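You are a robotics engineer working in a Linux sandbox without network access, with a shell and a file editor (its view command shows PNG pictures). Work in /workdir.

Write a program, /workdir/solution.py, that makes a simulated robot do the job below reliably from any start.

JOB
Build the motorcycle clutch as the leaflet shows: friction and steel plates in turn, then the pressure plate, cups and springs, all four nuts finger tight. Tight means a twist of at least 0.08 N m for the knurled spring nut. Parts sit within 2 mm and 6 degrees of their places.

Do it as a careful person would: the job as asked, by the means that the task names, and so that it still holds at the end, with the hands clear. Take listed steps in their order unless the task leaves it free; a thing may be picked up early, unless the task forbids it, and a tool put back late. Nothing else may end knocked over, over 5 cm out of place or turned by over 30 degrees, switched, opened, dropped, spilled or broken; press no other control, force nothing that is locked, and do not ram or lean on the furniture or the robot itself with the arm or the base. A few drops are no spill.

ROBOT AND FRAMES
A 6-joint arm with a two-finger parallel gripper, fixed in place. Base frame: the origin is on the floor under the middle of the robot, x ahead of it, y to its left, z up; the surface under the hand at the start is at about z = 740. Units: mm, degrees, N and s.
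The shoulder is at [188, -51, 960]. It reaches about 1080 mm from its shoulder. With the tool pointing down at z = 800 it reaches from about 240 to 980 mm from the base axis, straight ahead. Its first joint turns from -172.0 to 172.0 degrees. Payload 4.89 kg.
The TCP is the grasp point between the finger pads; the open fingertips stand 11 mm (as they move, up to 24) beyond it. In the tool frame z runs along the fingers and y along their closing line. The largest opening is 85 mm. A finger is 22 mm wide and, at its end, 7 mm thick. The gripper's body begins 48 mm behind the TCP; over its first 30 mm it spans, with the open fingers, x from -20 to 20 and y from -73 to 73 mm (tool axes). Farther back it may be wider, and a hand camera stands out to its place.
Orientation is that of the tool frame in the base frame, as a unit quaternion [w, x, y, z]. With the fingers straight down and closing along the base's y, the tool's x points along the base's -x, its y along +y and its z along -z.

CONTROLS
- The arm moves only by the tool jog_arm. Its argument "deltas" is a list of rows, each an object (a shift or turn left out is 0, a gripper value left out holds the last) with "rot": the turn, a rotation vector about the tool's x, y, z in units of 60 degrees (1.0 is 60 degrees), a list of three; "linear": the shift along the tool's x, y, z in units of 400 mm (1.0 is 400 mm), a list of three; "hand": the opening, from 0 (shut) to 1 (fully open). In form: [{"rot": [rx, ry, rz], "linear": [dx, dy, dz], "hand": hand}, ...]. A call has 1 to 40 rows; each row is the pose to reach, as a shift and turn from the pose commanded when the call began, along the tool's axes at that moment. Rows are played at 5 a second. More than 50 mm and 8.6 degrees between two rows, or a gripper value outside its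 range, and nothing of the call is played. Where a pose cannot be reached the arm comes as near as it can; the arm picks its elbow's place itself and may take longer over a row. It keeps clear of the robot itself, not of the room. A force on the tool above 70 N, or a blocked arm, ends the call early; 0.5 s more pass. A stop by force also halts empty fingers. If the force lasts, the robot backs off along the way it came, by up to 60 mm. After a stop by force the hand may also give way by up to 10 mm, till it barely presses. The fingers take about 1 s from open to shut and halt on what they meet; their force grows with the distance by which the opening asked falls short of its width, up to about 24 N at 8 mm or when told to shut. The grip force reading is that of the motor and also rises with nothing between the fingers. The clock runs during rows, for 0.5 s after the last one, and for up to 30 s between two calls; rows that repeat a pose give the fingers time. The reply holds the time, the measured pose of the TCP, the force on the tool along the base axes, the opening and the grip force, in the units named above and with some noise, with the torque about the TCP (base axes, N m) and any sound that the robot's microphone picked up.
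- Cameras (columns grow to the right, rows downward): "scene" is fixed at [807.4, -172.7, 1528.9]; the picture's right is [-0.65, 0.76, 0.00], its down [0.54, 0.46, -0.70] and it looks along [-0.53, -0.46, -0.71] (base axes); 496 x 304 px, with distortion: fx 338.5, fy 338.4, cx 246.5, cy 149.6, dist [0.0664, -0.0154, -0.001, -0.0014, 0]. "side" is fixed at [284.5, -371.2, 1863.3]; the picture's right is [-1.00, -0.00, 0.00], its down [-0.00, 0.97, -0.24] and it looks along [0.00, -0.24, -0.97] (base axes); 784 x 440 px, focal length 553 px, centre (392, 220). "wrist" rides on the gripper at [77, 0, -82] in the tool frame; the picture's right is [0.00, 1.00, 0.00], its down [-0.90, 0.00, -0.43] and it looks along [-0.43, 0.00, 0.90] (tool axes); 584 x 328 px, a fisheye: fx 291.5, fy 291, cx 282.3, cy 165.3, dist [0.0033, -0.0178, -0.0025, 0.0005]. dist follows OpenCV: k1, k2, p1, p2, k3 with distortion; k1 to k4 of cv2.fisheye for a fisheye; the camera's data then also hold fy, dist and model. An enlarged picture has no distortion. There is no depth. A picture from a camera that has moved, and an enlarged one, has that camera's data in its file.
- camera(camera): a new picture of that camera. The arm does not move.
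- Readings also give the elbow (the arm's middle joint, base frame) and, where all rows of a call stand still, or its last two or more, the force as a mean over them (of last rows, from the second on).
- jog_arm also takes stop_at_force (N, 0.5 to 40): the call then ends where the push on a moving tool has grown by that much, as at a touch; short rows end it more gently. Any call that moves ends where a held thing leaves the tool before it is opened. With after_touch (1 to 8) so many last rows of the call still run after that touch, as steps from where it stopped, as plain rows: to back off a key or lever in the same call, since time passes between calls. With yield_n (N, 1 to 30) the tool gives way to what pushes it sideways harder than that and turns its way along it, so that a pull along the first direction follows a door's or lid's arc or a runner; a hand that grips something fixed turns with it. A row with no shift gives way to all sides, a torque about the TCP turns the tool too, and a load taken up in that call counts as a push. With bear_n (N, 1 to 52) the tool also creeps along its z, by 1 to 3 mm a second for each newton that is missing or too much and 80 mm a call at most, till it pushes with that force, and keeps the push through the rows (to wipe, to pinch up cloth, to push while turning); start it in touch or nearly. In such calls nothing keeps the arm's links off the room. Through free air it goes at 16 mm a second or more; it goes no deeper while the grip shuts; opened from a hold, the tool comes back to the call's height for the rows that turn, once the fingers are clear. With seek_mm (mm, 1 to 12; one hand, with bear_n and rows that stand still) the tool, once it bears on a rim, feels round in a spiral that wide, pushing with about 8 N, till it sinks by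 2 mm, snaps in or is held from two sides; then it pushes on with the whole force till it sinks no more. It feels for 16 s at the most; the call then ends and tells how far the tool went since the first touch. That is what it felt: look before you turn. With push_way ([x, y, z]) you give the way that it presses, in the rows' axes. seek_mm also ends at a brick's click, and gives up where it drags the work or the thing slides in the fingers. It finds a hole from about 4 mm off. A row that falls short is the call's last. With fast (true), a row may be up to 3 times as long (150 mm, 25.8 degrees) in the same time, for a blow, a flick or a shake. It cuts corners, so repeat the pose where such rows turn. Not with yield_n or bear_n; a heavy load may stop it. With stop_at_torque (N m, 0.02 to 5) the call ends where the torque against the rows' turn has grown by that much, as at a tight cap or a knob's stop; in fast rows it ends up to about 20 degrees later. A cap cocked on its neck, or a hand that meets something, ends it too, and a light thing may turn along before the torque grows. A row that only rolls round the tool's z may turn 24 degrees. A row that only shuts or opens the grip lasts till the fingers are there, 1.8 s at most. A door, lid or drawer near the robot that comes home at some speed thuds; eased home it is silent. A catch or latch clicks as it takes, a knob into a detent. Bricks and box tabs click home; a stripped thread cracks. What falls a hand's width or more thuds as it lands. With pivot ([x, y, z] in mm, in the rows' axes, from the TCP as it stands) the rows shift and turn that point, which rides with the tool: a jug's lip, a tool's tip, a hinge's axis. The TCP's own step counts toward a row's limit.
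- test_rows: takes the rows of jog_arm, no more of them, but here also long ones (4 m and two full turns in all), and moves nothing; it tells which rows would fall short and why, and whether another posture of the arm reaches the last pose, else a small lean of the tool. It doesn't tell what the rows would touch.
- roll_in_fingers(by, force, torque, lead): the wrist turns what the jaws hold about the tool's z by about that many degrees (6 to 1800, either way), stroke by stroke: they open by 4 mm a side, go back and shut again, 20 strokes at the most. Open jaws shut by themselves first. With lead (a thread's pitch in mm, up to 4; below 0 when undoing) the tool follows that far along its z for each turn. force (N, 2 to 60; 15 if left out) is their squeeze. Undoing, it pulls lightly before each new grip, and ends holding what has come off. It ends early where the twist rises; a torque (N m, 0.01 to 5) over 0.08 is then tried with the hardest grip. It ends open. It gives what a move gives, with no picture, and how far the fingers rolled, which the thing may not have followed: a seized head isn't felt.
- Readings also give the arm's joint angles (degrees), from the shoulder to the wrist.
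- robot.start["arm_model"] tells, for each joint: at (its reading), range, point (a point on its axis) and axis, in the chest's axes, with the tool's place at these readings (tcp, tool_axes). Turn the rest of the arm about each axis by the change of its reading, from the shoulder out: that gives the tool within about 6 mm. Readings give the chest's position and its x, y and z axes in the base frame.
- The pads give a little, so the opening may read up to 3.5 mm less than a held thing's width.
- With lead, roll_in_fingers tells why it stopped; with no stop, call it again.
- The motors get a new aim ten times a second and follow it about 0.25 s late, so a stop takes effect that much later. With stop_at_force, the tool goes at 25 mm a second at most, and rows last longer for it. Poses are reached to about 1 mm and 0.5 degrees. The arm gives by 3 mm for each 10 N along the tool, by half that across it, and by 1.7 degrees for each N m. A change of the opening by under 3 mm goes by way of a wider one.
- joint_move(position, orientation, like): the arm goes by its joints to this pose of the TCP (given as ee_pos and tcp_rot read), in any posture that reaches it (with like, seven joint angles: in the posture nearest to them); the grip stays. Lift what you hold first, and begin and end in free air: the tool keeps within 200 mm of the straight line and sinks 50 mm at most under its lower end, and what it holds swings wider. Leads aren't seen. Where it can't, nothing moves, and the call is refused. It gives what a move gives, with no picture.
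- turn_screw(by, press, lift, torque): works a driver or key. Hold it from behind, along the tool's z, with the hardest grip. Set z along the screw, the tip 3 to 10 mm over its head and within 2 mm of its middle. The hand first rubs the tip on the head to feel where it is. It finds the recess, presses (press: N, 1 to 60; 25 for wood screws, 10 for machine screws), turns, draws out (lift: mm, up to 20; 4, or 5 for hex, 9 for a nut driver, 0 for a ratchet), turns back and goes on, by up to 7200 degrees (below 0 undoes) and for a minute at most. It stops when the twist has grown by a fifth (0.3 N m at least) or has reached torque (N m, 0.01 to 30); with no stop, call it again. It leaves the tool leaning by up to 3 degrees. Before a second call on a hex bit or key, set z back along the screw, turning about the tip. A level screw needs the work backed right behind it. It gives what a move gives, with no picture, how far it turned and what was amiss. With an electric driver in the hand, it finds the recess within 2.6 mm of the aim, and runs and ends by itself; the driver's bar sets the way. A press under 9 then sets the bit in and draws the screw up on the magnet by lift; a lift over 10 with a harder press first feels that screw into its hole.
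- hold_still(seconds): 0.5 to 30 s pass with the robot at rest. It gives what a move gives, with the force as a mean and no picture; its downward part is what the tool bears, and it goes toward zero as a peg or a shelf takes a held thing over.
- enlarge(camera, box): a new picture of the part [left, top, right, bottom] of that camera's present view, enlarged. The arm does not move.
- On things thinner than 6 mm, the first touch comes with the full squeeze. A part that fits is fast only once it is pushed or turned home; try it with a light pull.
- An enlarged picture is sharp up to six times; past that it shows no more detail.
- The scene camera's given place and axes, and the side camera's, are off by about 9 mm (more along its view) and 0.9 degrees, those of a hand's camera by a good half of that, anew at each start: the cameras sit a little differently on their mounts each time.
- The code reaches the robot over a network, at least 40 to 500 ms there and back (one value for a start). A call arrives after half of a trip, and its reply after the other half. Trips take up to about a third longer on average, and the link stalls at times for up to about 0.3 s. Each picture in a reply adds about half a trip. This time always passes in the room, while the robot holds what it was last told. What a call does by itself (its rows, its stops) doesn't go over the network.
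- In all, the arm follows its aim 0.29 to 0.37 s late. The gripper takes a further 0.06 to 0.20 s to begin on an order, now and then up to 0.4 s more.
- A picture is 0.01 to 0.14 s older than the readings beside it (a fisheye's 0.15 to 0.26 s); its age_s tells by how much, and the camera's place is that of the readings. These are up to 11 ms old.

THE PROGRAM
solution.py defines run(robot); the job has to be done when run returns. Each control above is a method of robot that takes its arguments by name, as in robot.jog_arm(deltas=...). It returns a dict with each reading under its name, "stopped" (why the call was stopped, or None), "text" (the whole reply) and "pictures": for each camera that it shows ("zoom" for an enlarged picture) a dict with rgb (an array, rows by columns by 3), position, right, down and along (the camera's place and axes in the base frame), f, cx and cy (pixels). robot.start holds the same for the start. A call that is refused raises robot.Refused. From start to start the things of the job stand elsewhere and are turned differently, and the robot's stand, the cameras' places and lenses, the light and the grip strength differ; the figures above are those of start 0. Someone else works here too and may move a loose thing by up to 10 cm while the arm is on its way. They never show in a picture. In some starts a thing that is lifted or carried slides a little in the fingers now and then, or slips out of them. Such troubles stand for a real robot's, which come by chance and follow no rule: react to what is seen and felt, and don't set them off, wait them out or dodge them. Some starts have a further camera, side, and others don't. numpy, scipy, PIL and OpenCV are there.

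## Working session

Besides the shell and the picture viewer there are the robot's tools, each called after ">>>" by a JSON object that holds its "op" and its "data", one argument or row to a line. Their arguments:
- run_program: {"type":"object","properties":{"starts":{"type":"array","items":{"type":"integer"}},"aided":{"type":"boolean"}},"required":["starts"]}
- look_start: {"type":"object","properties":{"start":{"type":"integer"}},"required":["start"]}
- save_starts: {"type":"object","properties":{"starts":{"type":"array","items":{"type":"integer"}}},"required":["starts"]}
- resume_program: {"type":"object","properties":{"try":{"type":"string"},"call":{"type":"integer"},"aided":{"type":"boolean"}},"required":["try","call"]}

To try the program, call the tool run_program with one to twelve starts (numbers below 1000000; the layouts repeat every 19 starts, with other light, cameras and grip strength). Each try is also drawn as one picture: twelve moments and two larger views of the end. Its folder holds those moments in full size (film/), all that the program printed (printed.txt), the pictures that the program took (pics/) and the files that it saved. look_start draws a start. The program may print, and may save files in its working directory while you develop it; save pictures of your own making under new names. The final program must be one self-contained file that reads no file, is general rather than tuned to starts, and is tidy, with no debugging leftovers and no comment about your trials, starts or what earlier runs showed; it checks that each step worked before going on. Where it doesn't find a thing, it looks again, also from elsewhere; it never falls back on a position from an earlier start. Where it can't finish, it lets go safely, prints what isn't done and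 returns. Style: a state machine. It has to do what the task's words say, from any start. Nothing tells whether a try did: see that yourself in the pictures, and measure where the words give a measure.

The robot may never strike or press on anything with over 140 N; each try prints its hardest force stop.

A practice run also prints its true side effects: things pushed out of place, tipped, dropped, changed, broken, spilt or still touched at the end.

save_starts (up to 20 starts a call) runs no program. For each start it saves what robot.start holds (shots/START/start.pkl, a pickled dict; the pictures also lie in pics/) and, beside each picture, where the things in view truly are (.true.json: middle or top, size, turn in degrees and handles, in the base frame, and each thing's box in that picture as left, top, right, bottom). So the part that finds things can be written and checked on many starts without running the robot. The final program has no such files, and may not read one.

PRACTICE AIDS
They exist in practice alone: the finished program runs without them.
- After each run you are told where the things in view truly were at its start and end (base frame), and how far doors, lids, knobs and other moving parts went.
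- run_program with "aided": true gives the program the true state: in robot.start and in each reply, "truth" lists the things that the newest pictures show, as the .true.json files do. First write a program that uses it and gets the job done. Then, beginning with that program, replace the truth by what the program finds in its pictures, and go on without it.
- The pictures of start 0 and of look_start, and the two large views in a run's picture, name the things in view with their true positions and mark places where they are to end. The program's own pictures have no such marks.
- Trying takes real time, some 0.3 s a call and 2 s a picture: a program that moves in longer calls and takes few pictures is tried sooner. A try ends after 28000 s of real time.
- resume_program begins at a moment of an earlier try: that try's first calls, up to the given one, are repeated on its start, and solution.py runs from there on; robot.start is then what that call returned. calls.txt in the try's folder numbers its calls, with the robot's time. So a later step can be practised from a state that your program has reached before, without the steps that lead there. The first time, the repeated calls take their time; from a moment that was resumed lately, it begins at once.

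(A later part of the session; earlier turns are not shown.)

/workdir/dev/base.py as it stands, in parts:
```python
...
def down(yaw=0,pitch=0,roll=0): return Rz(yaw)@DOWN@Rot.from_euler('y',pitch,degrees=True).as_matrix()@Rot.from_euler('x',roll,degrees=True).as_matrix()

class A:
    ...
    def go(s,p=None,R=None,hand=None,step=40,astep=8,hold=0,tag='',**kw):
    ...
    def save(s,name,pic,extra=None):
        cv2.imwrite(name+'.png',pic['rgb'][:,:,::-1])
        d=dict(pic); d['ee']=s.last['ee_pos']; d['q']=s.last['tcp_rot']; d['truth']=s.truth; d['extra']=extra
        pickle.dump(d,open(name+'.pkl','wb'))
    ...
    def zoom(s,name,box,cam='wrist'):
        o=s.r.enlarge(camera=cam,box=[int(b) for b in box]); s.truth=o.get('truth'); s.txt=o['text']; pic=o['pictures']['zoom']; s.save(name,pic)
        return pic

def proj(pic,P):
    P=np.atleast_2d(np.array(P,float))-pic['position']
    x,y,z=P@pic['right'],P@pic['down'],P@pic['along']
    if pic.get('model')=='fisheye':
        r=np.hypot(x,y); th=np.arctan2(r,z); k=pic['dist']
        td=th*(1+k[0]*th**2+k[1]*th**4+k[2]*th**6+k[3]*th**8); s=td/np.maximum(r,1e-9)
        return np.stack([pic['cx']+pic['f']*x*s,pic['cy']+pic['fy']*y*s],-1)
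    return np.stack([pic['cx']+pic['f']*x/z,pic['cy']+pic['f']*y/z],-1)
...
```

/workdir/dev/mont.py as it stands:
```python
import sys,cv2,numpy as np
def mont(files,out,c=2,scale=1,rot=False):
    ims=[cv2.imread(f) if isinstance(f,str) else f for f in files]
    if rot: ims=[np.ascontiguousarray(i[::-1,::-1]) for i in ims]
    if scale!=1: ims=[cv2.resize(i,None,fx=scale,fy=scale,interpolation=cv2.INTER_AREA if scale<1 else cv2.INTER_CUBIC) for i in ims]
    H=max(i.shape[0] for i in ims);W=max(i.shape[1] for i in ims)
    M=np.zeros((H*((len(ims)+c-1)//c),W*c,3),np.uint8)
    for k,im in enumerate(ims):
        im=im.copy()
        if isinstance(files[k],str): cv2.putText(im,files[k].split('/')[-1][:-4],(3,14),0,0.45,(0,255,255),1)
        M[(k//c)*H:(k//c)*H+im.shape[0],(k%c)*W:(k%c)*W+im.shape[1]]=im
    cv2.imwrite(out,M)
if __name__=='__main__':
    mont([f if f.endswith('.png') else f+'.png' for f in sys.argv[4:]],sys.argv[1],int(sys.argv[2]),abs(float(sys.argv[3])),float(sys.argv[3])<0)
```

View /workdir/v/a.png

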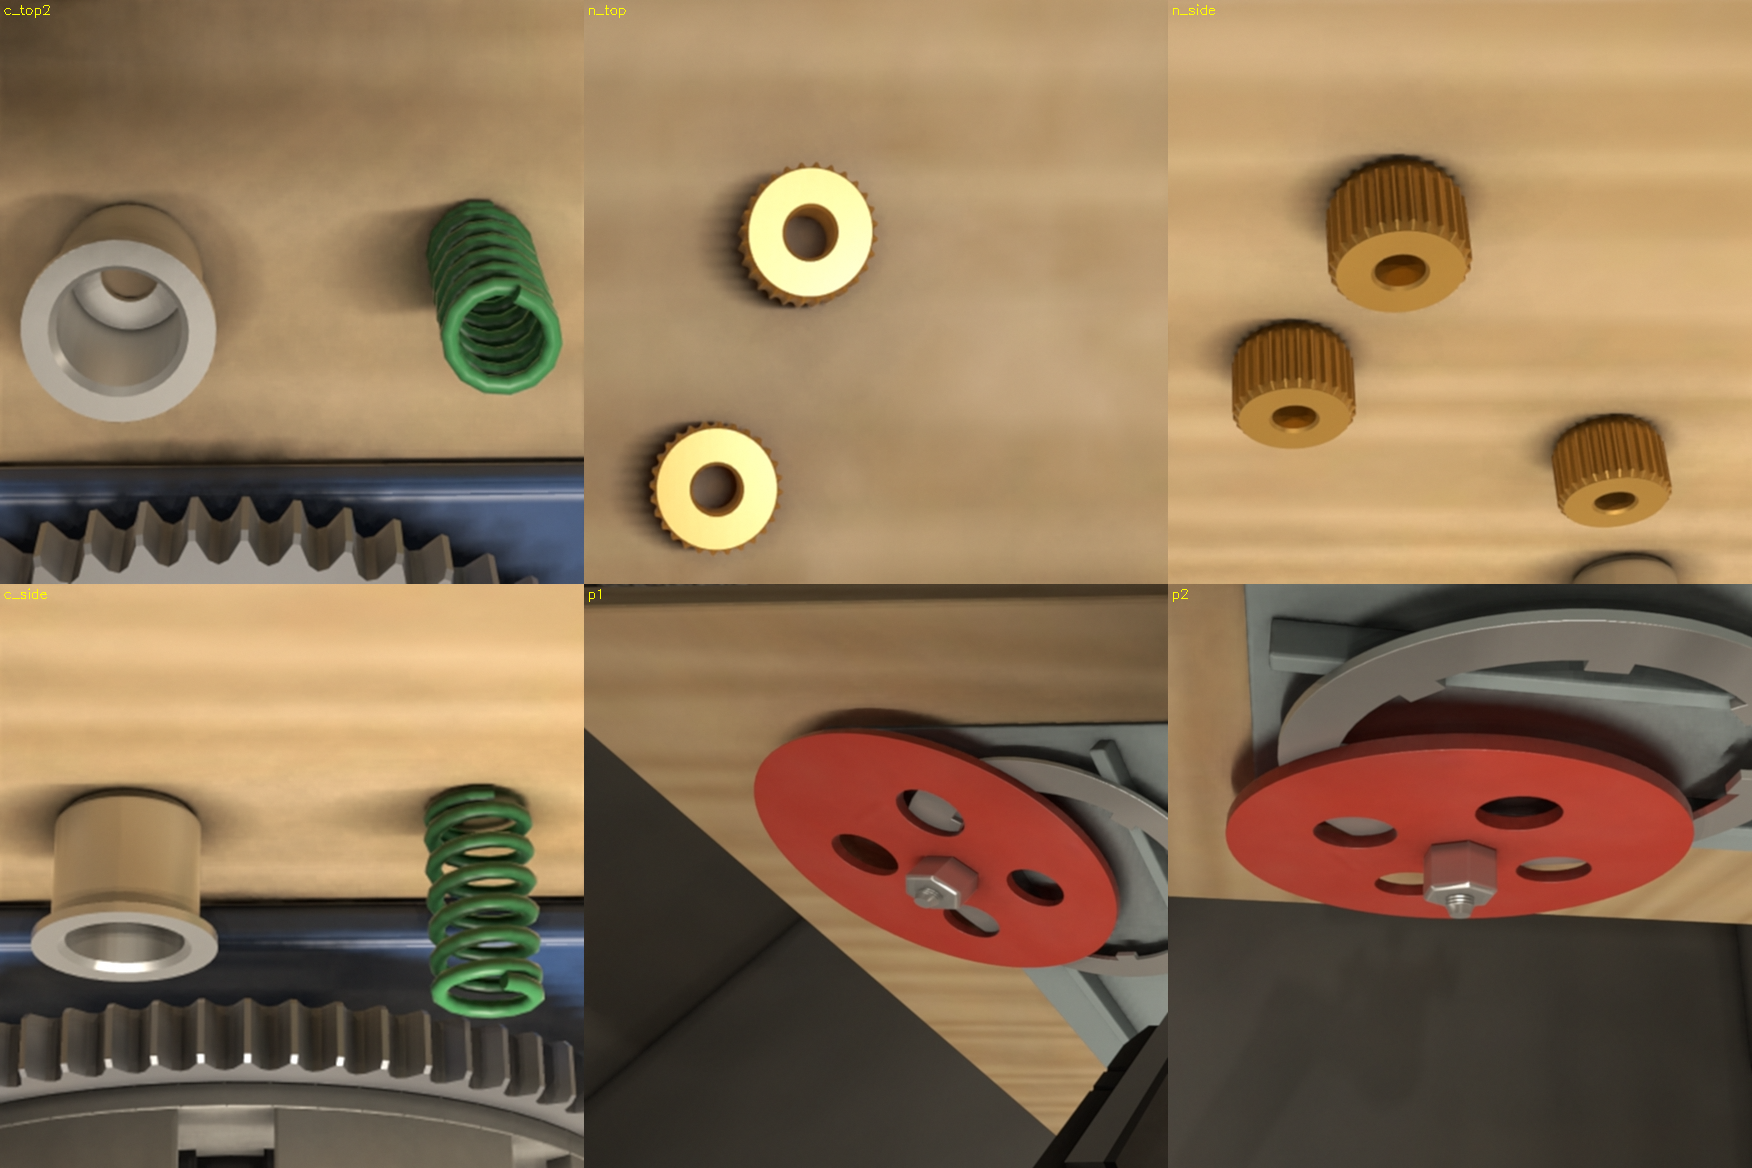

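View /workdir/v/c.png

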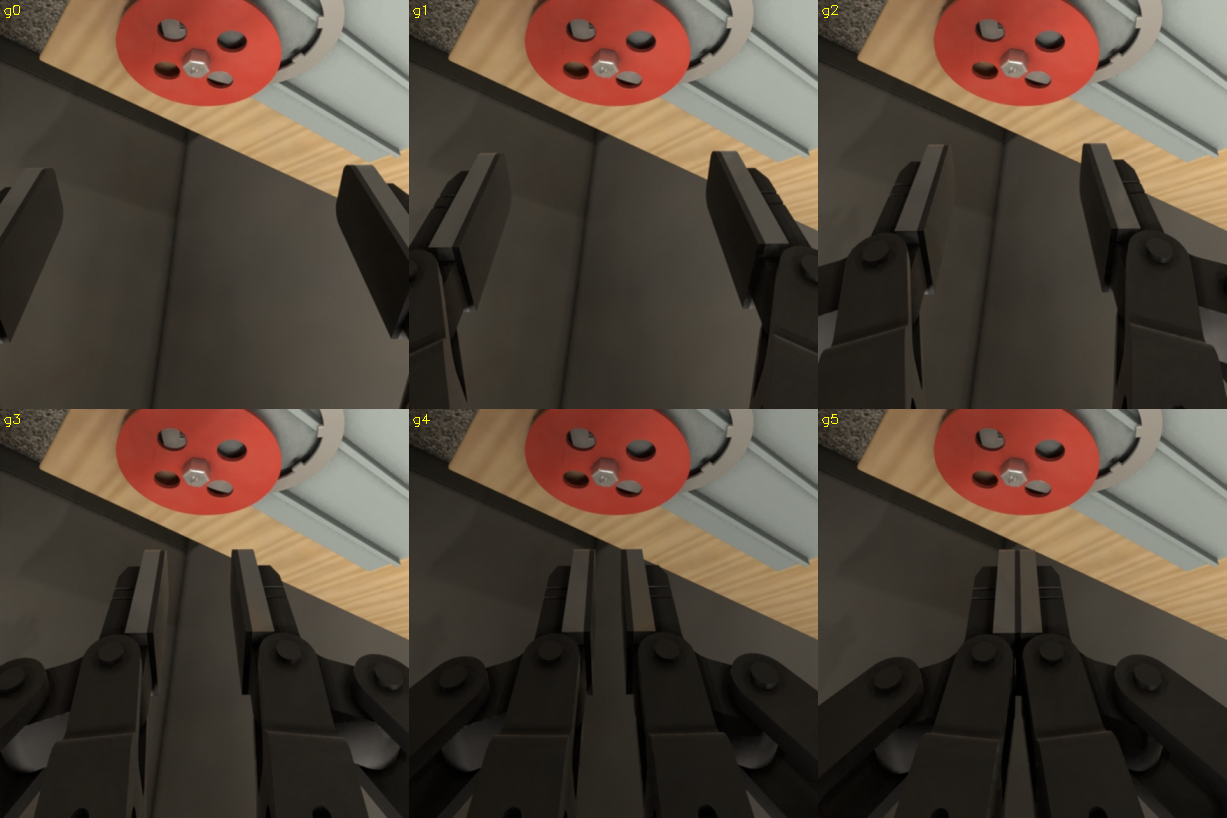

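```bash
cd /workdir; cat > dev/geo.py <<'EOF'
import numpy as np, cv2, pickle, sys
from scipy.spatial.transform import Rotation as Rot
from scipy.optimize import least_squares
np.set_printoptions(precision=3,suppress=True,linewidth=200)
def load(f): return pickle.load(open(f+'.pkl','rb'))
def cam(pic,m):
    R=np.stack([pic['right'],pic['down'],pic['along']],1); u,_,v=np.linalg.svd(R); R=u@v
    return pic['position']+R@m[:3], R@Rot.from_rotvec(m[3:],degrees=True).as_matrix()
def proj(pic,m,P):
    c,R=cam(pic,m); X=(np.asarray(P,float)-c)@R
    return np.stack([pic['cx']+pic['f']*X[...,0]/X[...,2],pic['cy']+pic['f']*X[...,1]/X[...,2]],-1)
def ray(pic,m,u):
    c,R=cam(pic,m); d=R@np.array([(u[0]-pic['cx'])/pic['f'],(u[1]-pic['cy'])/pic['f'],1]); return c,d/np.linalg.norm(d)
def tri(obs,m):
    A=0;b=0
    for pic,u in obs:
        c,d=ray(pic,m,u); M=np.eye(3)-np.outer(d,d); A=A+M; b=b+M@c
    P=np.linalg.solve(A,b); return P,[np.round(np.linalg.norm(proj(p,m,P)-u),1) for p,u in obs]
def rect(pic,m,c,z,half,res):
    g=np.arange(-half,half+1e-6,res); X,Y=np.meshgrid(g,-g)
    u=proj(pic,m,np.stack([X+c[0],Y+c[1],X*0+z],-1)).astype(np.float32)
    return cv2.remap(pic['rgb'],u[...,0],u[...,1],cv2.INTER_CUBIC)
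def arc(r,z,a0=0,a1=360,n=60):
    a=np.radians(a0+(a1-a0)*(np.arange(n)+.5)/n)
    return np.stack([r*np.cos(a),r*np.sin(a),a*0+z,-np.sin(a),np.cos(a),a*0],1)
def line(p,q,n):
    p=np.array(p,float);q=np.array(q,float);t=(np.arange(n)+.5)/n
    return np.hstack([p+np.outer(t,q-p),np.tile((q-p)/np.linalg.norm(q-p),(n,1))])
def rep(E,n,a0=0):
    out=[]
    for k in range(n):
        R=Rot.from_euler('z',a0+360*k/n,degrees=True).as_matrix(); out.append(np.hstack([E[:,:3]@R.T,E[:,3:]@R.T]))
    return np.vstack(out)
def place(E,x):
    R=Rot.from_euler('zxy',x[[5,3,4]],degrees=True).as_matrix(); return np.hstack([E[:,:3]@R.T+x[:3],E[:,3:]@R.T])
def search(pic,m,E,rng,pol=None,img=None):
    u=proj(pic,m,E[:,:3]); t=proj(pic,m,E[:,:3]+E[:,3:]*.1)-u; t/=np.linalg.norm(t,axis=1)[:,None]; n=np.stack([-t[:,1],t[:,0]],1)
    s=np.arange(-rng-1,rng+1.01,.5)
    im=cv2.GaussianBlur(pic['rgb'].astype(np.float32) if img is None else img,(0,0),.7)
    pr=0
    for o in(-1.5,0,1.5):
        G=(u[:,None]+n[:,None]*s[None,:,None]+o*t[:,None]).astype(np.float32); pr=pr+cv2.remap(im,G[...,0],G[...,1],cv2.INTER_LINEAR)/3
    g=pr[:,2:]-pr[:,:-2]; s=s[1:-1]
    if g.ndim==2: g=g[...,None]
    g=np.linalg.norm(g,axis=2) if pol is None else np.maximum(0,g.mean(2)*pol)
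    k=np.argmax((g*np.exp(-.5*(s/rng)**2))[:,1:-1],1)+1; i=np.arange(len(k))
    for _ in range(2):
        k=np.clip(k+(g[i,k+1]>g[i,k]).astype(int)-(g[i,k-1]>g[i,k]).astype(int),1,len(s)-2)
    a,b,c=g[i,k-1],g[i,k],g[i,k+1]; d=s[k]+.5*np.clip(.5*(a-c)/np.minimum(a-2*b+c,-1e-6),-1,1)
    H,W=im.shape[:2]; ok=(b>4)&(u[:,0]>5)&(u[:,0]<W-5)&(u[:,1]>5)&(u[:,1]<H-5)
    return u+n*d[:,None],n,ok
def draw(pic,m,E,sc=2):
    im=cv2.resize(pic['rgb'][:,:,::-1],None,fx=sc,fy=sc,interpolation=cv2.INTER_CUBIC)
    for u in proj(pic,m,E[:,:3]): cv2.circle(im,(int(((u[0]+.5)*sc-.5)*16),int(((u[1]+.5)*sc-.5)*16)),16,(0,255,0),-1,cv2.LINE_AA,4)
    return im
EOF
cat > dev/m1.py <<'EOF'
from geo import *
from mont import mont
D='/workdir/runs/005_start0/'
pics=[load(D+'f%d'%k) for k in range(5)]
def model(d):
    ri,ro,g=d
    return rep(np.vstack([arc(ro,0,2.5,12.5,3),arc(ri,0,12.5,2.5,3)*[1,1,1,-1,-1,1],line([53,g,0],[60,g,0],3),line([60,-g,0],[53,-g,0],3)]),24)
# single-view coarse: centre from brown mask
m=np.zeros(6); xs=[]
for p in pics:
    im=rect(p,m,[395,-577],757,85,.5).astype(float); b=(im[...,0]>1.4*im[...,1])&(im[...,0]>40)
    ker=np.zeros((261,261),np.float32); yy,xx=np.mgrid[-130:131,-130:131]*.5; r=np.hypot(xx,yy); ker[(r>51)&(r<62)]=1
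    s=cv2.matchTemplate(b.astype(np.float32),ker,cv2.TM_CCORR); j,i=np.unravel_index(s.argmax(),s.shape); xs.append([395+(i-40)*.5,-577-(j-40)*.5,757,0,0,0]); print(xs[-1])
d=np.array([51.5,62.5,.8]); T=[]
for p,x in zip(pics,xs):
    x=np.array(x,float); img=p['rgb'][...,2].astype(np.float32)
    for rng in(8,5,3,2,2):
        q,n,ok=search(p,m,place(model(d),x),rng,pol=-1,img=img)
        r=least_squares(lambda x:(((proj(p,m,place(model(d),x)[:,:3])-q)*n).sum(1))[ok],x,loss='cauchy',f_scale=rng/4); x=r.x
    print(x,np.median(abs(r.fun)),ok.mean()); T.append((q,n,ok))
v=np.r_[m,x,d]
def res(v): return np.concatenate([(((proj(p,v[:6],place(model(v[12:]),v[6:12])[:,:3])-q)*n).sum(1))[ok] for p,(q,n,ok) in zip(pics,T)])
for it in range(3):
    r=least_squares(res,v,loss='cauchy',f_scale=.5); v=r.x; print(v,np.median(abs(r.fun)))
    T=[search(p,v[:6],place(model(v[12:]),v[6:12]),2,pol=-1,img=p['rgb'][...,2].astype(np.float32)) for p in pics]
print(np.sqrt(np.diag(np.linalg.inv(r.jac.T@r.jac)))*.3)
np.save('/workdir/dev/m0.npy',v[:6])
for p,(q,n,ok) in zip(pics,T):
    r=least_squares(lambda x:(((proj(p,v[:6],place(model(v[12:]),x)[:,:3])-q)*n).sum(1))[ok],v[6:12],loss='cauchy',f_scale=.5); print(r.x,np.median(abs(r.fun)))
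cv2.imwrite('/workdir/v/a.png',draw(pics[1],v[:6],place(model(v[12:]),v[6:12])))
EOF
cd dev; python3 m1.py
```

```text
[np.float64(393.0), np.float64(-574.5), 757, 0, 0, 0]
[np.float64(395.5), np.float64(-574.5), 757, 0, 0, 0]
[np.float64(396.0), np.float64(-574.5), 757, 0, 0, 0]
[np.float64(395.5), np.float64(-575.5), 757, 0, 0, 0]
[np.float64(395.0), np.float64(-575.5), 757, 0, 0, 0]
[ 392.635 -575.477  759.392   -2.173   -7.09     0.87 ] 0.7578699980080329 0.4513888888888889
[ 395.553 -568.645  762.364    1.073    0.981   -0.372] 0.5981358162587056 0.4895833333333333
[ 396.858 -575.923  759.417    0.416   -1.837    2.413] 0.4160681562347487 0.5
[ 392.539 -576.767  760.304   -0.393    0.587   -1.165] 0.20708879194494054 0.5
[ 392.547 -577.867  761.353   -3.193   -1.497    0.552] 0.5352912317032215 0.3784722222222222
[   2.285   -1.363    3.206   -0.461   -0.46     1.651  394.786 -576.935  757.031   -0.01    -0.019   -1.086   51.658   65.247   -0.889] 0.35375749254561695
[   1.545   -1.296    5.782   -0.41    -0.283    1.137  394.824 -576.954  756.737   -0.013   -0.036   -0.54    51.145   64.583   -0.888] 0.3387412521146727
[   1.538   -1.299    5.773   -0.411   -0.282    1.137  394.825 -576.955  756.745   -0.013   -0.042   -0.539   51.144   64.588   -0.886] 0.3540495025381485
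[0.16  0.084 0.758 0.019 0.038 0.066 0.008 0.007 0.036 0.017 0.019 0.073 0.164 0.207 0.006]
[ 394.629 -577.06   756.675   -0.096    0.292   -0.5  ] 0.26147945798941663
[ 394.963 -577.155  756.656   -0.087   -0.166   -0.53 ] 0.31728070680757814
[ 394.796 -576.977  756.642    0.069    0.075   -0.563] 0.20913583867053753
[ 394.768 -576.812  756.714   -0.09     0.069   -0.563] 0.19512867824994196
[ 394.852 -577.044  756.879   -0.053   -0.032   -0.563] 0.20237187659402617
```

```bash
cd /workdir/dev; sed -i 's/pol=-1/pol=1/g' m1.py; python3 m1.py
```

```text
[np.float64(393.0), np.float64(-574.5), 757, 0, 0, 0]
[np.float64(395.5), np.float64(-574.5), 757, 0, 0, 0]
[np.float64(396.0), np.float64(-574.5), 757, 0, 0, 0]
[np.float64(395.5), np.float64(-575.5), 757, 0, 0, 0]
[np.float64(395.0), np.float64(-575.5), 757, 0, 0, 0]
[ 394.372 -574.691  767.496    0.162    0.334    0.626] 0.47840518909058194 0.9965277777777778
[ 394.614 -568.007  763.889    0.156    0.522    0.413] 0.43096398730223145 0.9479166666666666
[ 399.499 -574.945  766.518    0.428    0.051    0.557] 0.32833369483484376 0.9930555555555556
[ 389.708 -576.27   766.511   -0.312    0.194    0.585] 0.3681171715903693 1.0
[ 392.117 -580.94   766.347   -0.297   -0.188    0.573] 0.3388262377286745 0.9930555555555556
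[   1.075   -0.657    4.596   -0.247   -0.165    1.044  394.837 -576.965  756.829    0.047   -0.021   -0.422   52.204   64.26     0.882] 0.34029135091573404
[   1.095   -0.63     4.509   -0.251   -0.172    0.998  394.838 -576.958  756.926    0.031   -0.028   -0.378   52.092   64.266    0.883] 0.3549308855634773
[   1.147   -0.636    4.501   -0.252   -0.185    1.016  394.838 -576.958  756.924    0.032   -0.027   -0.398   52.094   64.27     0.884] 0.35662967861951844
[0.138 0.076 0.641 0.017 0.033 0.056 0.007 0.006 0.029 0.016 0.017 0.063 0.141 0.172 0.006]
[ 394.66  -577.045  756.751   -0.103    0.18    -0.36 ] 0.2655597889565086
[ 394.987 -577.042  756.884   -0.      -0.132   -0.374] 0.35075362838579327
[ 394.792 -577.005  756.744    0.073    0.093   -0.421] 0.22269145370578503
[ 394.788 -576.794  756.782   -0.045    0.01    -0.403] 0.19748846705326523
[ 394.884 -577.026  757.048   -0.006   -0.056   -0.42 ] 0.20383185264289128
```

View /workdir/v/a.png

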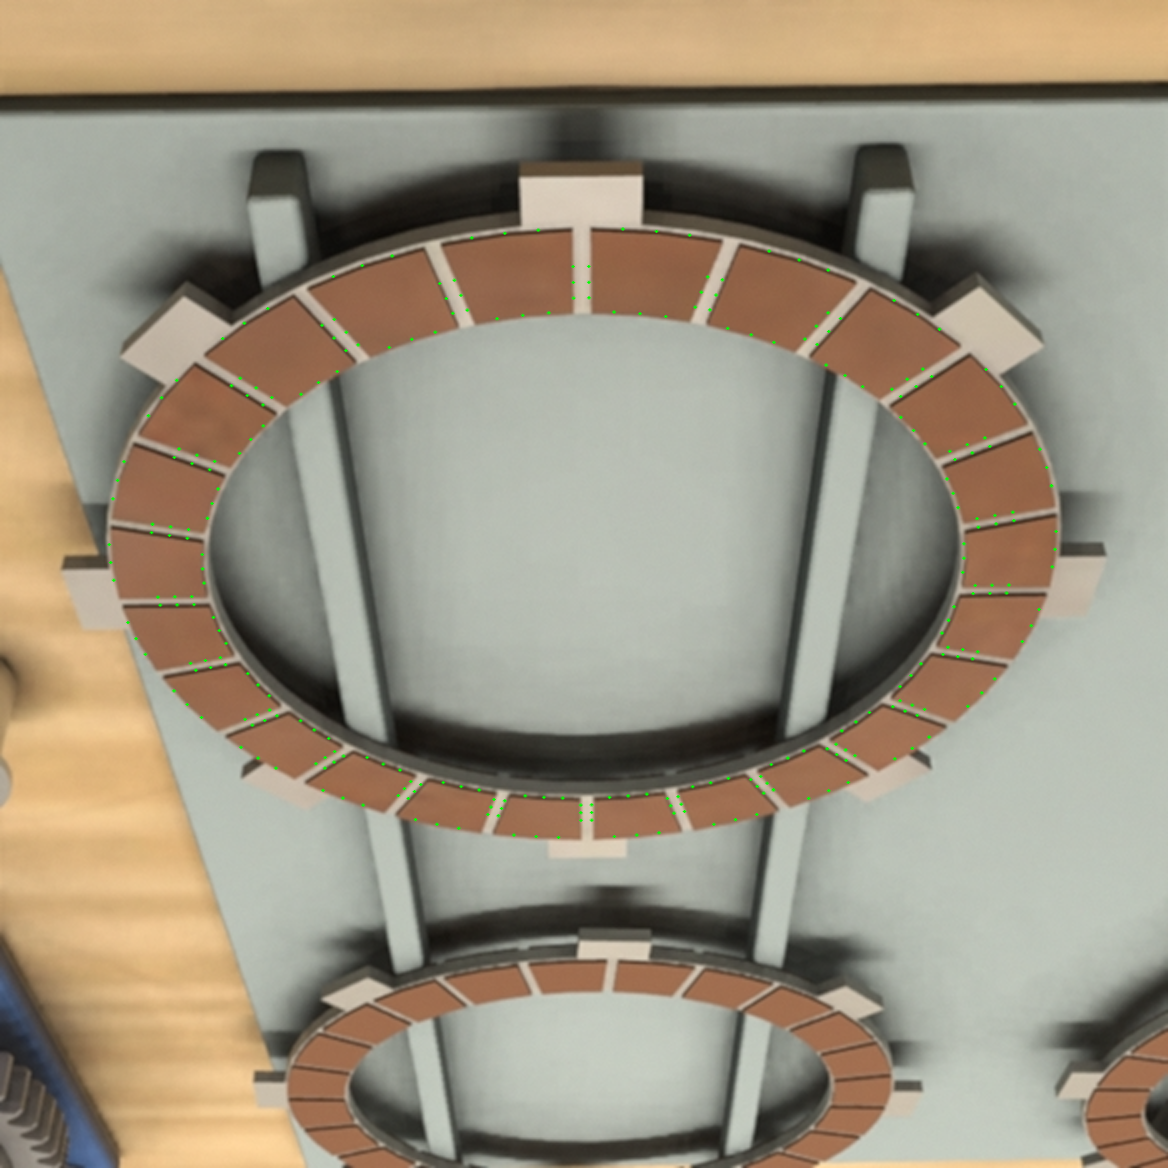

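```bash
cd /workdir/dev; cat > m2.py <<'EOF'
from geo import *
D='/workdir/runs/005_start0/'; E4='/workdir/runs/004_start0/'
def fr(d):
    ri,ro,g=d[:3]
    return rep(np.vstack([arc(ro,0,2.5,12.5,3),arc(ri,0,12.5,2.5,3)*[1,1,1,-1,-1,1],line([53,g,0],[60,g,0],3),line([60,-g,0],[53,-g,0],3)]),24)
def tabs(d):
    w,r,z=d[3:6]; return rep(np.vstack([line([r,-5,z],[r,5,z],5),line([65,w,z],[69,w,z],3),line([65,-w,z],[69,-w,z],3)]),8)
def st(d):
    ri,rt,w,ro=d[6:10]; return np.vstack([arc(ro,0,n=120),rep(np.vstack([arc(ri,0,8,37,8),line([rt,-3,0],[rt,3,0],4),line([47.3,w,0],[49.5,w,0],2),line([47.3,-w,0],[49.5,-w,0],2)]),8)])
obs=[(load(D+'f%d'%k),0,fr,1) for k in range(5)]+[(load(E4+'f_top'),1,fr,1),(load(E4+'f_top'),1,tabs,None),(load(D+'f0'),0,tabs,None),(load(E4+'s_top'),2,st,None),(load(D+'s0'),3,st,None)]
v=np.r_[np.load('m0.npy')*[1,1,0,1,1,1],395,-577,757,0,0,0, 395,-747,757,0,0,-4, 15,-747,755,0,0,-2, 15,-577,755,0,0,3, 51,63,.88,6.8,70,-.4,50.4,46.6,4.5,63]
def E(v,o): return place(o[2](v[30:]),v[6+6*o[1]:12+6*o[1]])
def res(v):
    pri=[(v[39]-63)*100,(v[34]-70)*30,(v[35]+.4)*10]
    for k in range(4): pri+=[v[9+6*k]*20,v[10+6*k]*20]
    pri+=[(v[8]-v[14])*20,(v[20]-v[26])*20]
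    return np.concatenate([pri]+[(((proj(o[0],v[:6],E(v,o)[:,:3])-q)*n).sum(1))[ok] for o,(q,n,ok) in zip(obs,T)])
for rng in(8,5,3,2,2):
    T=[search(o[0],v[:6],E(v,o),rng,pol=o[3],img=o[0]['rgb'][...,2].astype(np.float32) if o[3] else None) for o in obs]
    r=least_squares(res,v,loss='soft_l1',f_scale=rng/4); v=r.x; print(np.median(abs(r.fun)))
print(v[:30].reshape(-1,6),v[30:]); np.save('m0.npy',v[:6])
from mont import mont
m=v[:6]
mont([rect(load(D+'b6'),m,[205,-747],z,80,.2)[:,:,::-1] for z in (790,)]+[rect(load(E4+'b_top'),m,[205,-747],790,80,.2)[:,:,::-1]],'../v/a.png')
EOF
python3 m2.py; cd ../runs/005_start0; python3 ../../dev/mont.py ../../v/b.png 2 1.4 bq2 bq0 bq3 bq1
```

```text
0.3086098784520811
0.2902673830797732
0.29053253231395637
0.28545340813826375
0.28998643396220497
[[   0.513   -0.644    8.167   -0.254   -0.032    0.769]
 [ 394.838 -576.968  756.915   -0.001    0.014   -0.118]
 [ 394.268 -747.455  757.017   -0.007   -0.001   -4.105]
 [  14.663 -747.386  754.362    0.011    0.01    -2.096]
 [  14.743 -577.316  754.41    -0.       0.002    2.922]] [51.307 63.276  0.895  6.513 70.01  -0.161 50.069 46.329  4.488 63.   ]
```

View /workdir/v/b.png

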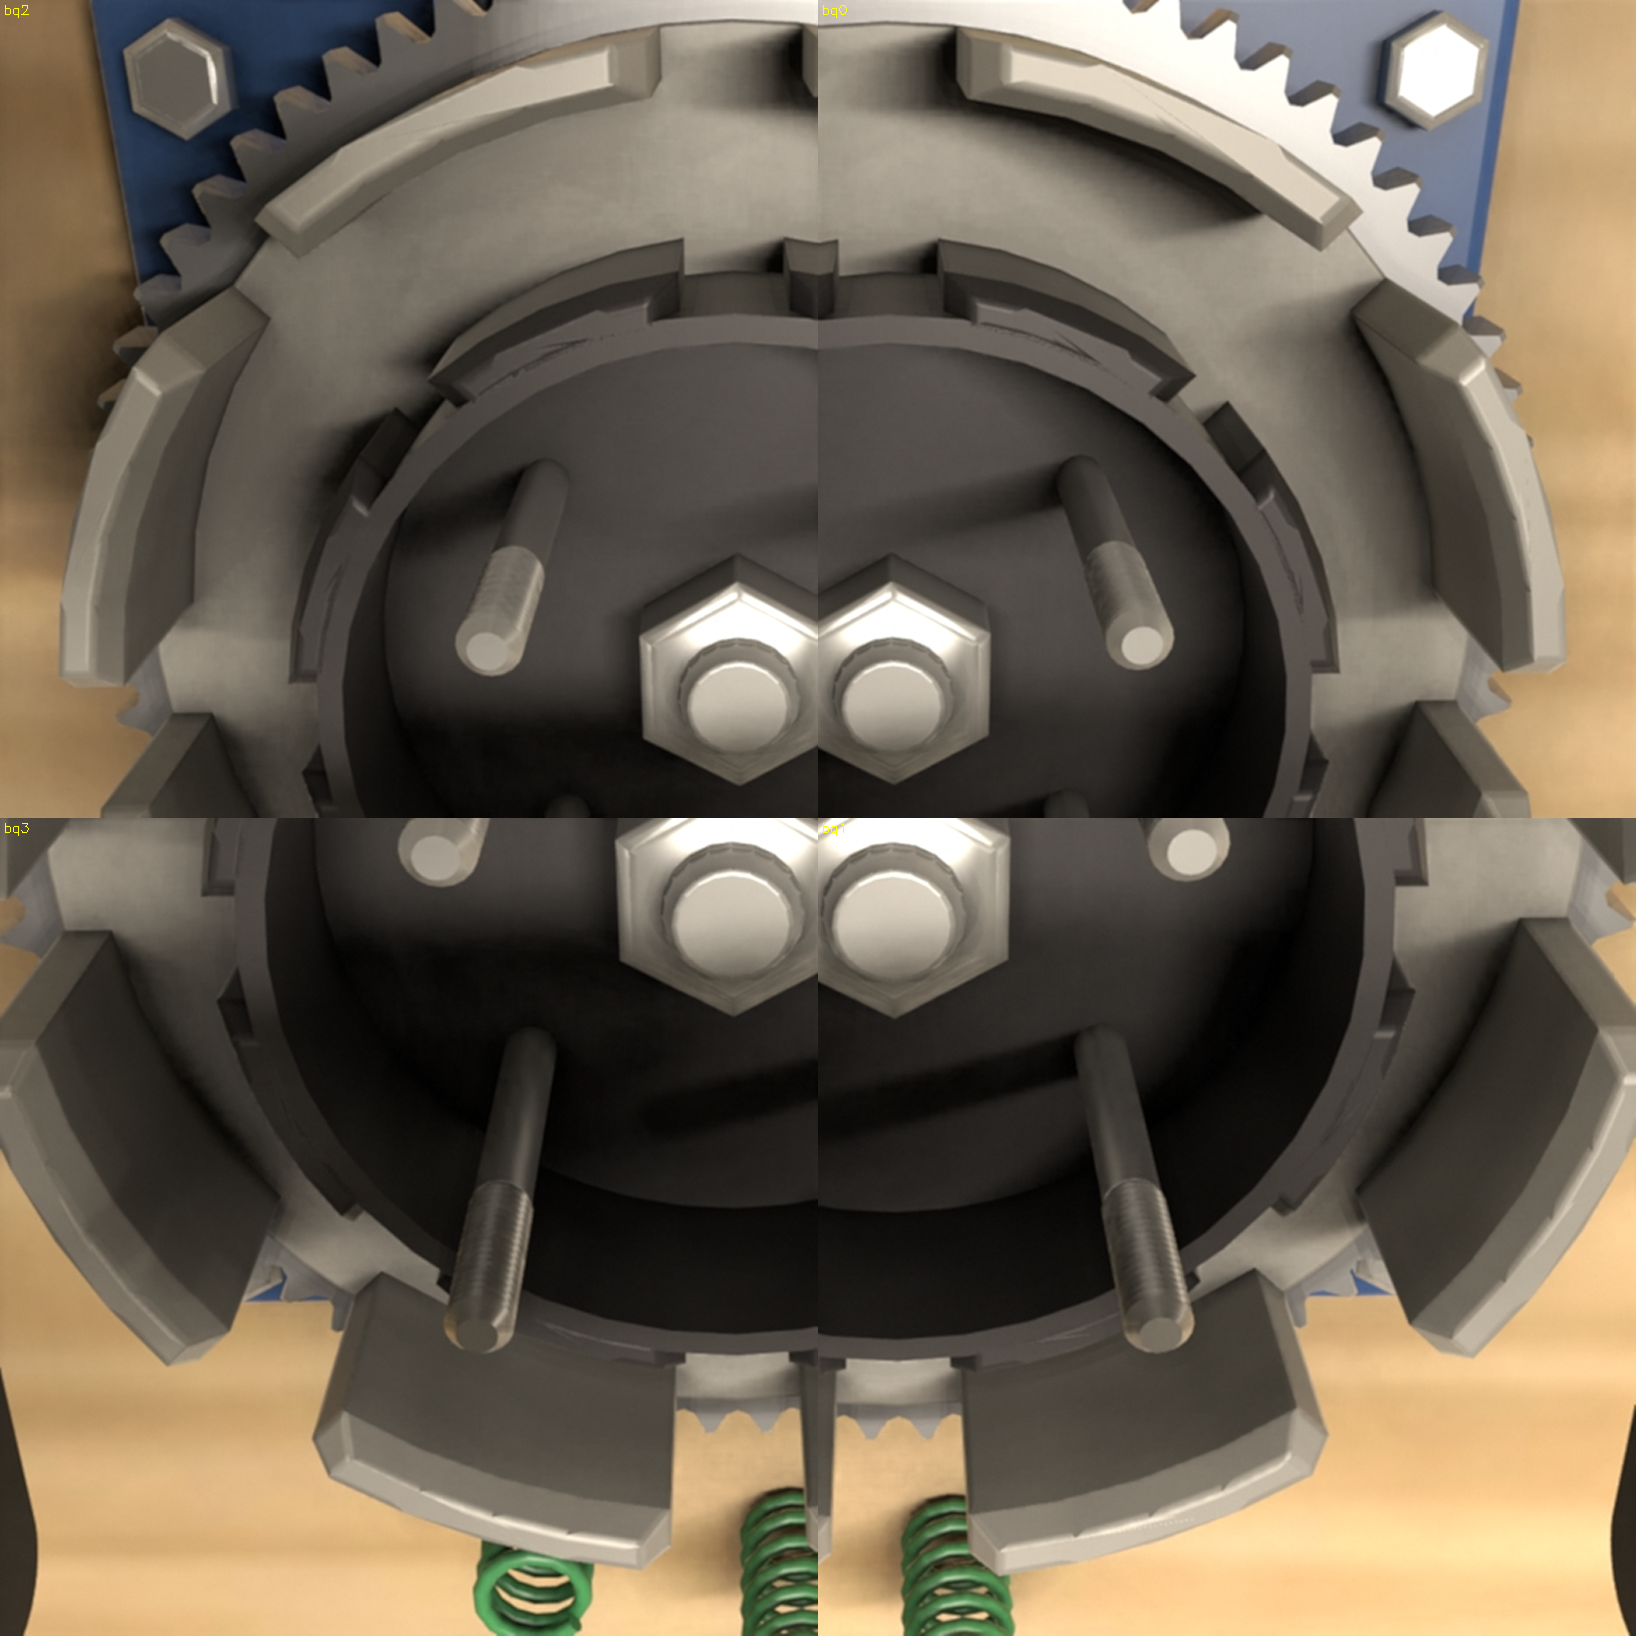

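```bash
cd /workdir/dev; cat > m3.py <<'EOF'
from geo import *
D='/workdir/runs/005_start0/'; E4='/workdir/runs/004_start0/'
m=np.load('m0.npy')
top,obl,side=[load(E4+n) for n in('b_top','b_obl','b_side')]
q=[load(D+'bq%d'%k) for k in range(4)]
def Q(k,x,y): return (q[k],np.array([(x-(818 if k in(0,1) else 0))/1.4,(y-(818 if k in(1,3) else 0))/1.4])-.15)
def O(x,y): return (obl,np.array([x-584,y]))
def S(x,y): return (side,np.array([x-1168,y]))
def T(x,y): return (top,np.array([x,y]))
C=np.array([205,-747,0])
for n,o in [('stud',[T(215,203),Q(2,486,651),O(798,318)]),('stud',[T(366,202),Q(0,1141,645),O(953,316)]),('stud',[T(217,353),Q(3,478,1334),O(809,414)]),('stud',[T(366,352),Q(1,1161,1335),O(945,413)]),
  ('shaft',[T(291,276),Q(2,738,705),O(875,294),S(1460,307)]),('bolt',[T(123,111),Q(2,175,80),O(666,65),S(1231,103)]),('bolt',[T(457,106),Q(0,1437,73),O(1078,63),S(1688,101)]),
  ('wall foot',[Q(2,660,27),O(848,80),S(1436,155)]),('wall ch',[Q(2,661,80),O(846,128),S(1432,247)]),('wall top',[Q(2,611,58),O(838,131),S(1420,261)]),
  ('hub foot',[Q(2,684,239),O(856,143),S(1441,196)]),('hub ch',[Q(2,680,283),O(855,187)]),
  ]:
    P,e=tri(o,m); print(n,P,P-C,np.hypot(*(P-C)[:2]).round(2),e)
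from mont import mont
im=[]
for n in ['b1','b2','b3']: im.append(cv2.resize(load(D+n)['rgb'][:,:,::-1],None,fx=1,fy=1))
mont(im,'../v/a.png',3)
EOF
python3 m3.py
```

```text
stud [ 183.005 -718.066  822.029] [-21.995  28.934 822.029] 36.34 [np.float64(1.3), np.float64(1.1), np.float64(1.3)]
stud [ 226.573 -718.205  821.905] [ 21.573  28.795 821.905] 35.98 [np.float64(0.4), np.float64(1.5), np.float64(0.5)]
stud [ 182.865 -761.912  821.331] [-22.135 -14.912 821.331] 26.69 [np.float64(1.4), np.float64(2.6), np.float64(1.0)]
stud [ 226.612 -761.966  821.582] [ 21.612 -14.966 821.582] 26.29 [np.float64(1.0), np.float64(2.3), np.float64(0.9)]
shaft [ 204.737 -739.537  788.825] [ -0.263   7.463 788.825] 7.47 [np.float64(1.3), np.float64(0.3), np.float64(0.3), np.float64(1.2)]
bolt [ 140.894 -676.183  751.954] [-64.106  70.817 751.954] 95.52 [np.float64(1.7), np.float64(2.0), np.float64(0.7), np.float64(2.5)]
bolt [ 268.702 -676.182  752.773] [ 63.702  70.818 752.773] 95.25 [np.float64(2.1), np.float64(3.8), np.float64(1.4), np.float64(2.9)]
wall foot [ 198.29  -670.953  772.827] [ -6.71   76.047 772.827] 76.34 [np.float64(5.6), np.float64(2.4), np.float64(3.7)]
wall ch [ 198.27  -673.499  797.837] [ -6.73   73.501 797.837] 73.81 [np.float64(4.8), np.float64(2.8), np.float64(1.3)]
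wall top [ 195.357 -671.458  802.757] [ -9.643  75.542 802.757] 76.16 [np.float64(6.5), np.float64(3.7), np.float64(1.1)]
hub foot [ 199.748 -691.458  773.463] [ -5.252  55.542 773.463] 55.79 [np.float64(1.5), np.float64(0.2), np.float64(0.9)]
hub ch [ 199.758 -691.754  796.737] [ -5.242  55.246 796.737] 55.49 [np.float64(0.3), np.float64(0.1)]
```

```bash
cd /workdir/dev; cat > m4.py <<'EOF'
from geo import *
from mont import mont
D='/workdir/runs/005_start0/'; E4='/workdir/runs/004_start0/'
m=np.load('m0.npy')
pics=[load(E4+n) for n in('b_top','b_obl','b_side')]+[load(D+'b%d'%k) for k in range(7)]+[load(D+'bq%d'%k) for k in range(4)]
P0=dict(zf=33,ri=64.3,ro=69,sw=7,zt=63,zc=58.5,rt=66.3,hs=49.2,gw=5.25,hg=45.5,hi=42.5,zh=60,zhc=57,sr=31,sz=82,st=2,cr=6,cz=48.8,bh=74,bz=8,bz0=0,gz=22)
names=list(P0)
def model(d):
    g=dict(zip(names,d)); globals().update(g)
    a=np.degrees(np.arcsin(7/66))+1.5; b=np.degrees(np.arcsin(5.25/49))+2
    xo,xi,xh=np.sqrt(ro**2-sw**2),np.sqrt(ri**2-sw**2),np.sqrt(hs**2-gw**2)
    E=[arc(ri,zf,a,45-a,8),arc(ro,zf,-4.5,4.5,3),arc(ro,zt-.6,a+4,41-a,8),arc(ri,zc,a+2,43-a,6),arc(rt,zt,a+4,41-a,6),arc(hs,zf,b,45-b,6),arc(hi,zh,0,45,8),arc(hg,zh,-4,4,2),arc(hs,zhc,b,45-b,5),arc(ro,gz,0,45,6)]
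    for s in(1,-1):
        E+=[line([xo,s*sw,35],[xo,s*sw,56],6),line([xi,s*sw,35],[xi,s*sw,56],6),line([xh,s*gw,35],[xh,s*gw,55],5),line([65,s*sw,zf],[68,s*sw,zf],2)]
    E=[rep(np.vstack(E),8)]
    E+=[rep(arc(st,sz,n=10)+[sr,0,0,0,0,0],4,45),arc(cr,cz,n=16)]
    E+=[rep(line([bh,-68,bz],[bh,68,bz],20),4),rep(line([bh,-68,bz0],[bh,68,bz0],20),4)]
    return np.vstack(E)
def solid(P):
    x,y,z=P[...,0],P[...,1],P[...,2]; r=np.hypot(x,y); a=(np.arctan2(y,x)+np.pi/8)%(np.pi/4)-np.pi/8; t=abs(r*np.sin(a)); e=.25
    s=(r<ro-e)&(z<zf-e)|(r>ri+e)&(r<ro-e)&(t>sw+e)&(z<zt-e-np.maximum(0,rt-r)*2)&(z<zt-e-np.maximum(0,sw+2.5-t)*2)
    s|=(r>hi+e)&(z<zh-e)&((r<hg-e)|(r<hs-e)&(t>gw+e)&(z<zhc))
    s|=(r<76)&(z<gz-e)&(z>10)|(abs(x)<bh-e)&(abs(y)<bh-e)&(z<bz-e)
    s|=(np.hypot(abs(x)-21.9,abs(y)-21.9)<3.3)&(z<sz-1)
    return s
def vis(pic,x,E):
    c=Rot.from_euler('z',-x[5],degrees=True).apply(cam(pic,m)[0]-x[:3]); d=c-E[:,:3]; d/=np.linalg.norm(d,axis=1)[:,None]
    return ~solid(E[:,None,:3]+d[:,None]*np.arange(.7,120,.7)[None,:,None]).any(1)
v=np.r_[204.75,-740,0,list(P0.values())]
X=lambda v:np.array([v[0],v[1],740,0,0,v[2]])
def res(v):
    E=place(model(v[3:]),X(v))[:,:3]
    return np.concatenate([(v[3:]-list(P0.values()))*.3]+[(((proj(p,m,E)-q)*n).sum(1))[ok]*800/p['f'] for p,(q,n,ok) in zip(pics,T)])
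for rng in(5,4,3,2,2):
    E=model(v[3:]); T=[]
    for p in pics:
        q,n,ok=search(p,m,place(E,X(v)),int(rng*p['f']/750+.5)); T.append((q,n,ok&vis(p,X(v),E)))
    r=least_squares(res,v,loss='cauchy',f_scale=rng/4); v=r.x; print(np.median(abs(r.fun)))
print(v[:3],{k:round(float(x),2) for k,x in zip(names,v[3:])})
E=model(v[3:])
mont([draw(p,m,place(E,X(v))[vis(p,X(v),E)],1.5) for p in (pics[1],pics[9])],'../v/a.png')
EOF
python3 m4.py
```

```text
0.7520169442043232
0.5865764214573033
0.5541353468207495
0.535904109063252
0.5393234436744614
[ 204.687 -740.115   -0.123] {'zf': 32.63, 'ri': 65.06, 'ro': 70.16, 'sw': 7.33, 'zt': 60.66, 'zc': 56.61, 'rt': 66.79, 'hs': 48.98, 'gw': 5.46, 'hg': 45.26, 'hi': 42.48, 'zh': 55.51, 'zhc': 52.66, 'sr': 30.86, 'sz': 82.05, 'st': 1.81, 'cr': 5.52, 'cz': 48.24, 'bh': 74.51, 'bz': 6.69, 'bz0': 0.57, 'gz': 28.4}
```

View /workdir/v/a.png

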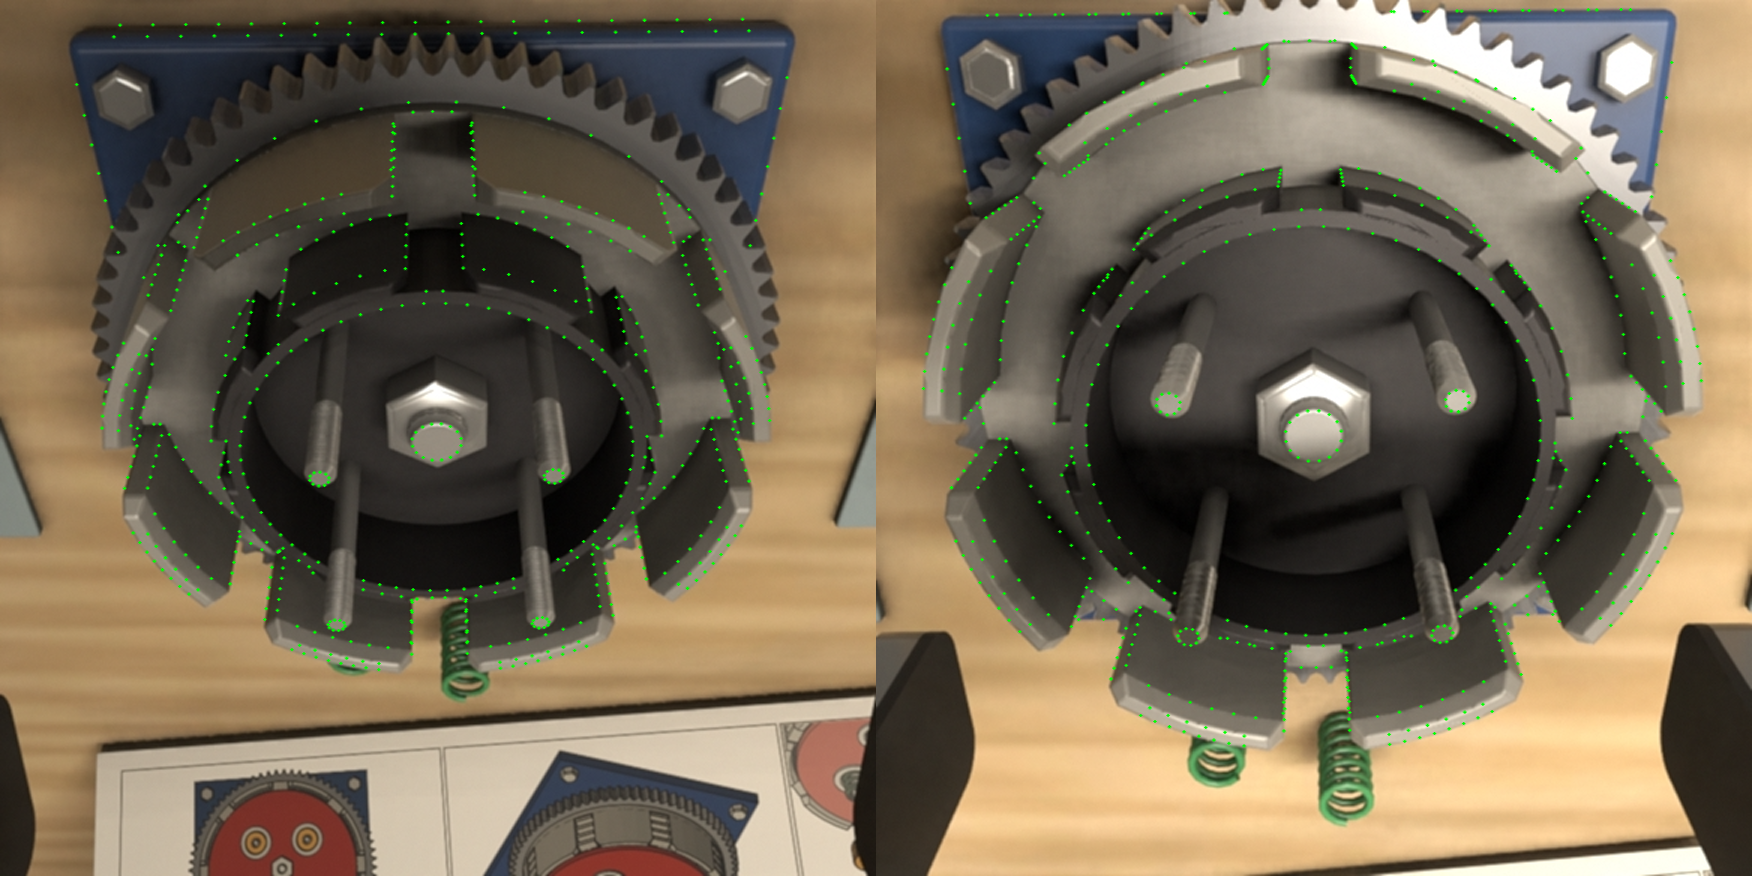

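```bash
cd /workdir; cat > dev/e2.py <<'EOF'
B=np.array([204.7,-740.1,740.]); BY=-0.12
def U(a): return np.array([np.cos(np.radians(a)),np.sin(np.radians(a)),0])
Z=np.array([0,0,1.])
def fine(a,p,R,**kw):
    a.go(p,R,hold=2,**kw)
    e=np.array(p)-a.last['ee_pos']
    print('   err',e.round(2))
def plate(a,name,c,yaw,zb,rg,depth,w):
    phi=yaw+90
    R=down(phi-90-180*0) if False else down(phi-90)
    g=np.array([c[0],c[1],zb-depth+24.3])+rg*U(phi)
    a.go(g+Z*70,R,hand=(w+12)/85)
    a.go(g+Z*15,R); fine(a,g,R,step=5)
    a.go(hand=0,hold=5,tag='grip')
    a.go(g+Z*20,step=5); a.go(g+Z*100,hold=3,tag='lift')
    a.zoom(name+'_held',[30,20,338,328])
    R=down(BY)
    t=B+rg*U(BY+90)+Z*(63+24.3)
    a.go(t+Z*45,R,step=30); fine(a,t+Z*8,R,step=10); a.zoom(name+'_over',[30,20,338,328])
    fine(a,t,R,step=3)
    a.go(hand=(w+8)/85,hold=5,tag='open')
    a.go(t+Z*50,step=10,hold=2); a.zoom(name+'_after',[60,0,360,300])
def run(robot):
    a=A(robot)
    a.go([300,-520,950],down(0),hand=0)
    a.go([320,-530,775],step=30,hold=2)
    a.go([320,-530,755],step=1,stop_at_force=3,tag='touch')
    print(robot.hold_still(seconds=1)['text'])
    a.go([320,-530,860])
    plate(a,'f1',[394.84,-576.97],-0.12,753,59.9,3,20)
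    plate(a,'s1',[14.74,-577.3],2.92,753,54.6,3,17)
    plate(a,'f2',[394.3,-747.45],-4.1,753,59.9,5,20)
    plate(a,'s2',[14.66,-747.4],-2.1,753,54.6,5,17)
EOF
cat dev/base.py dev/e2.py > solution.py
```

```text
(no output)
```

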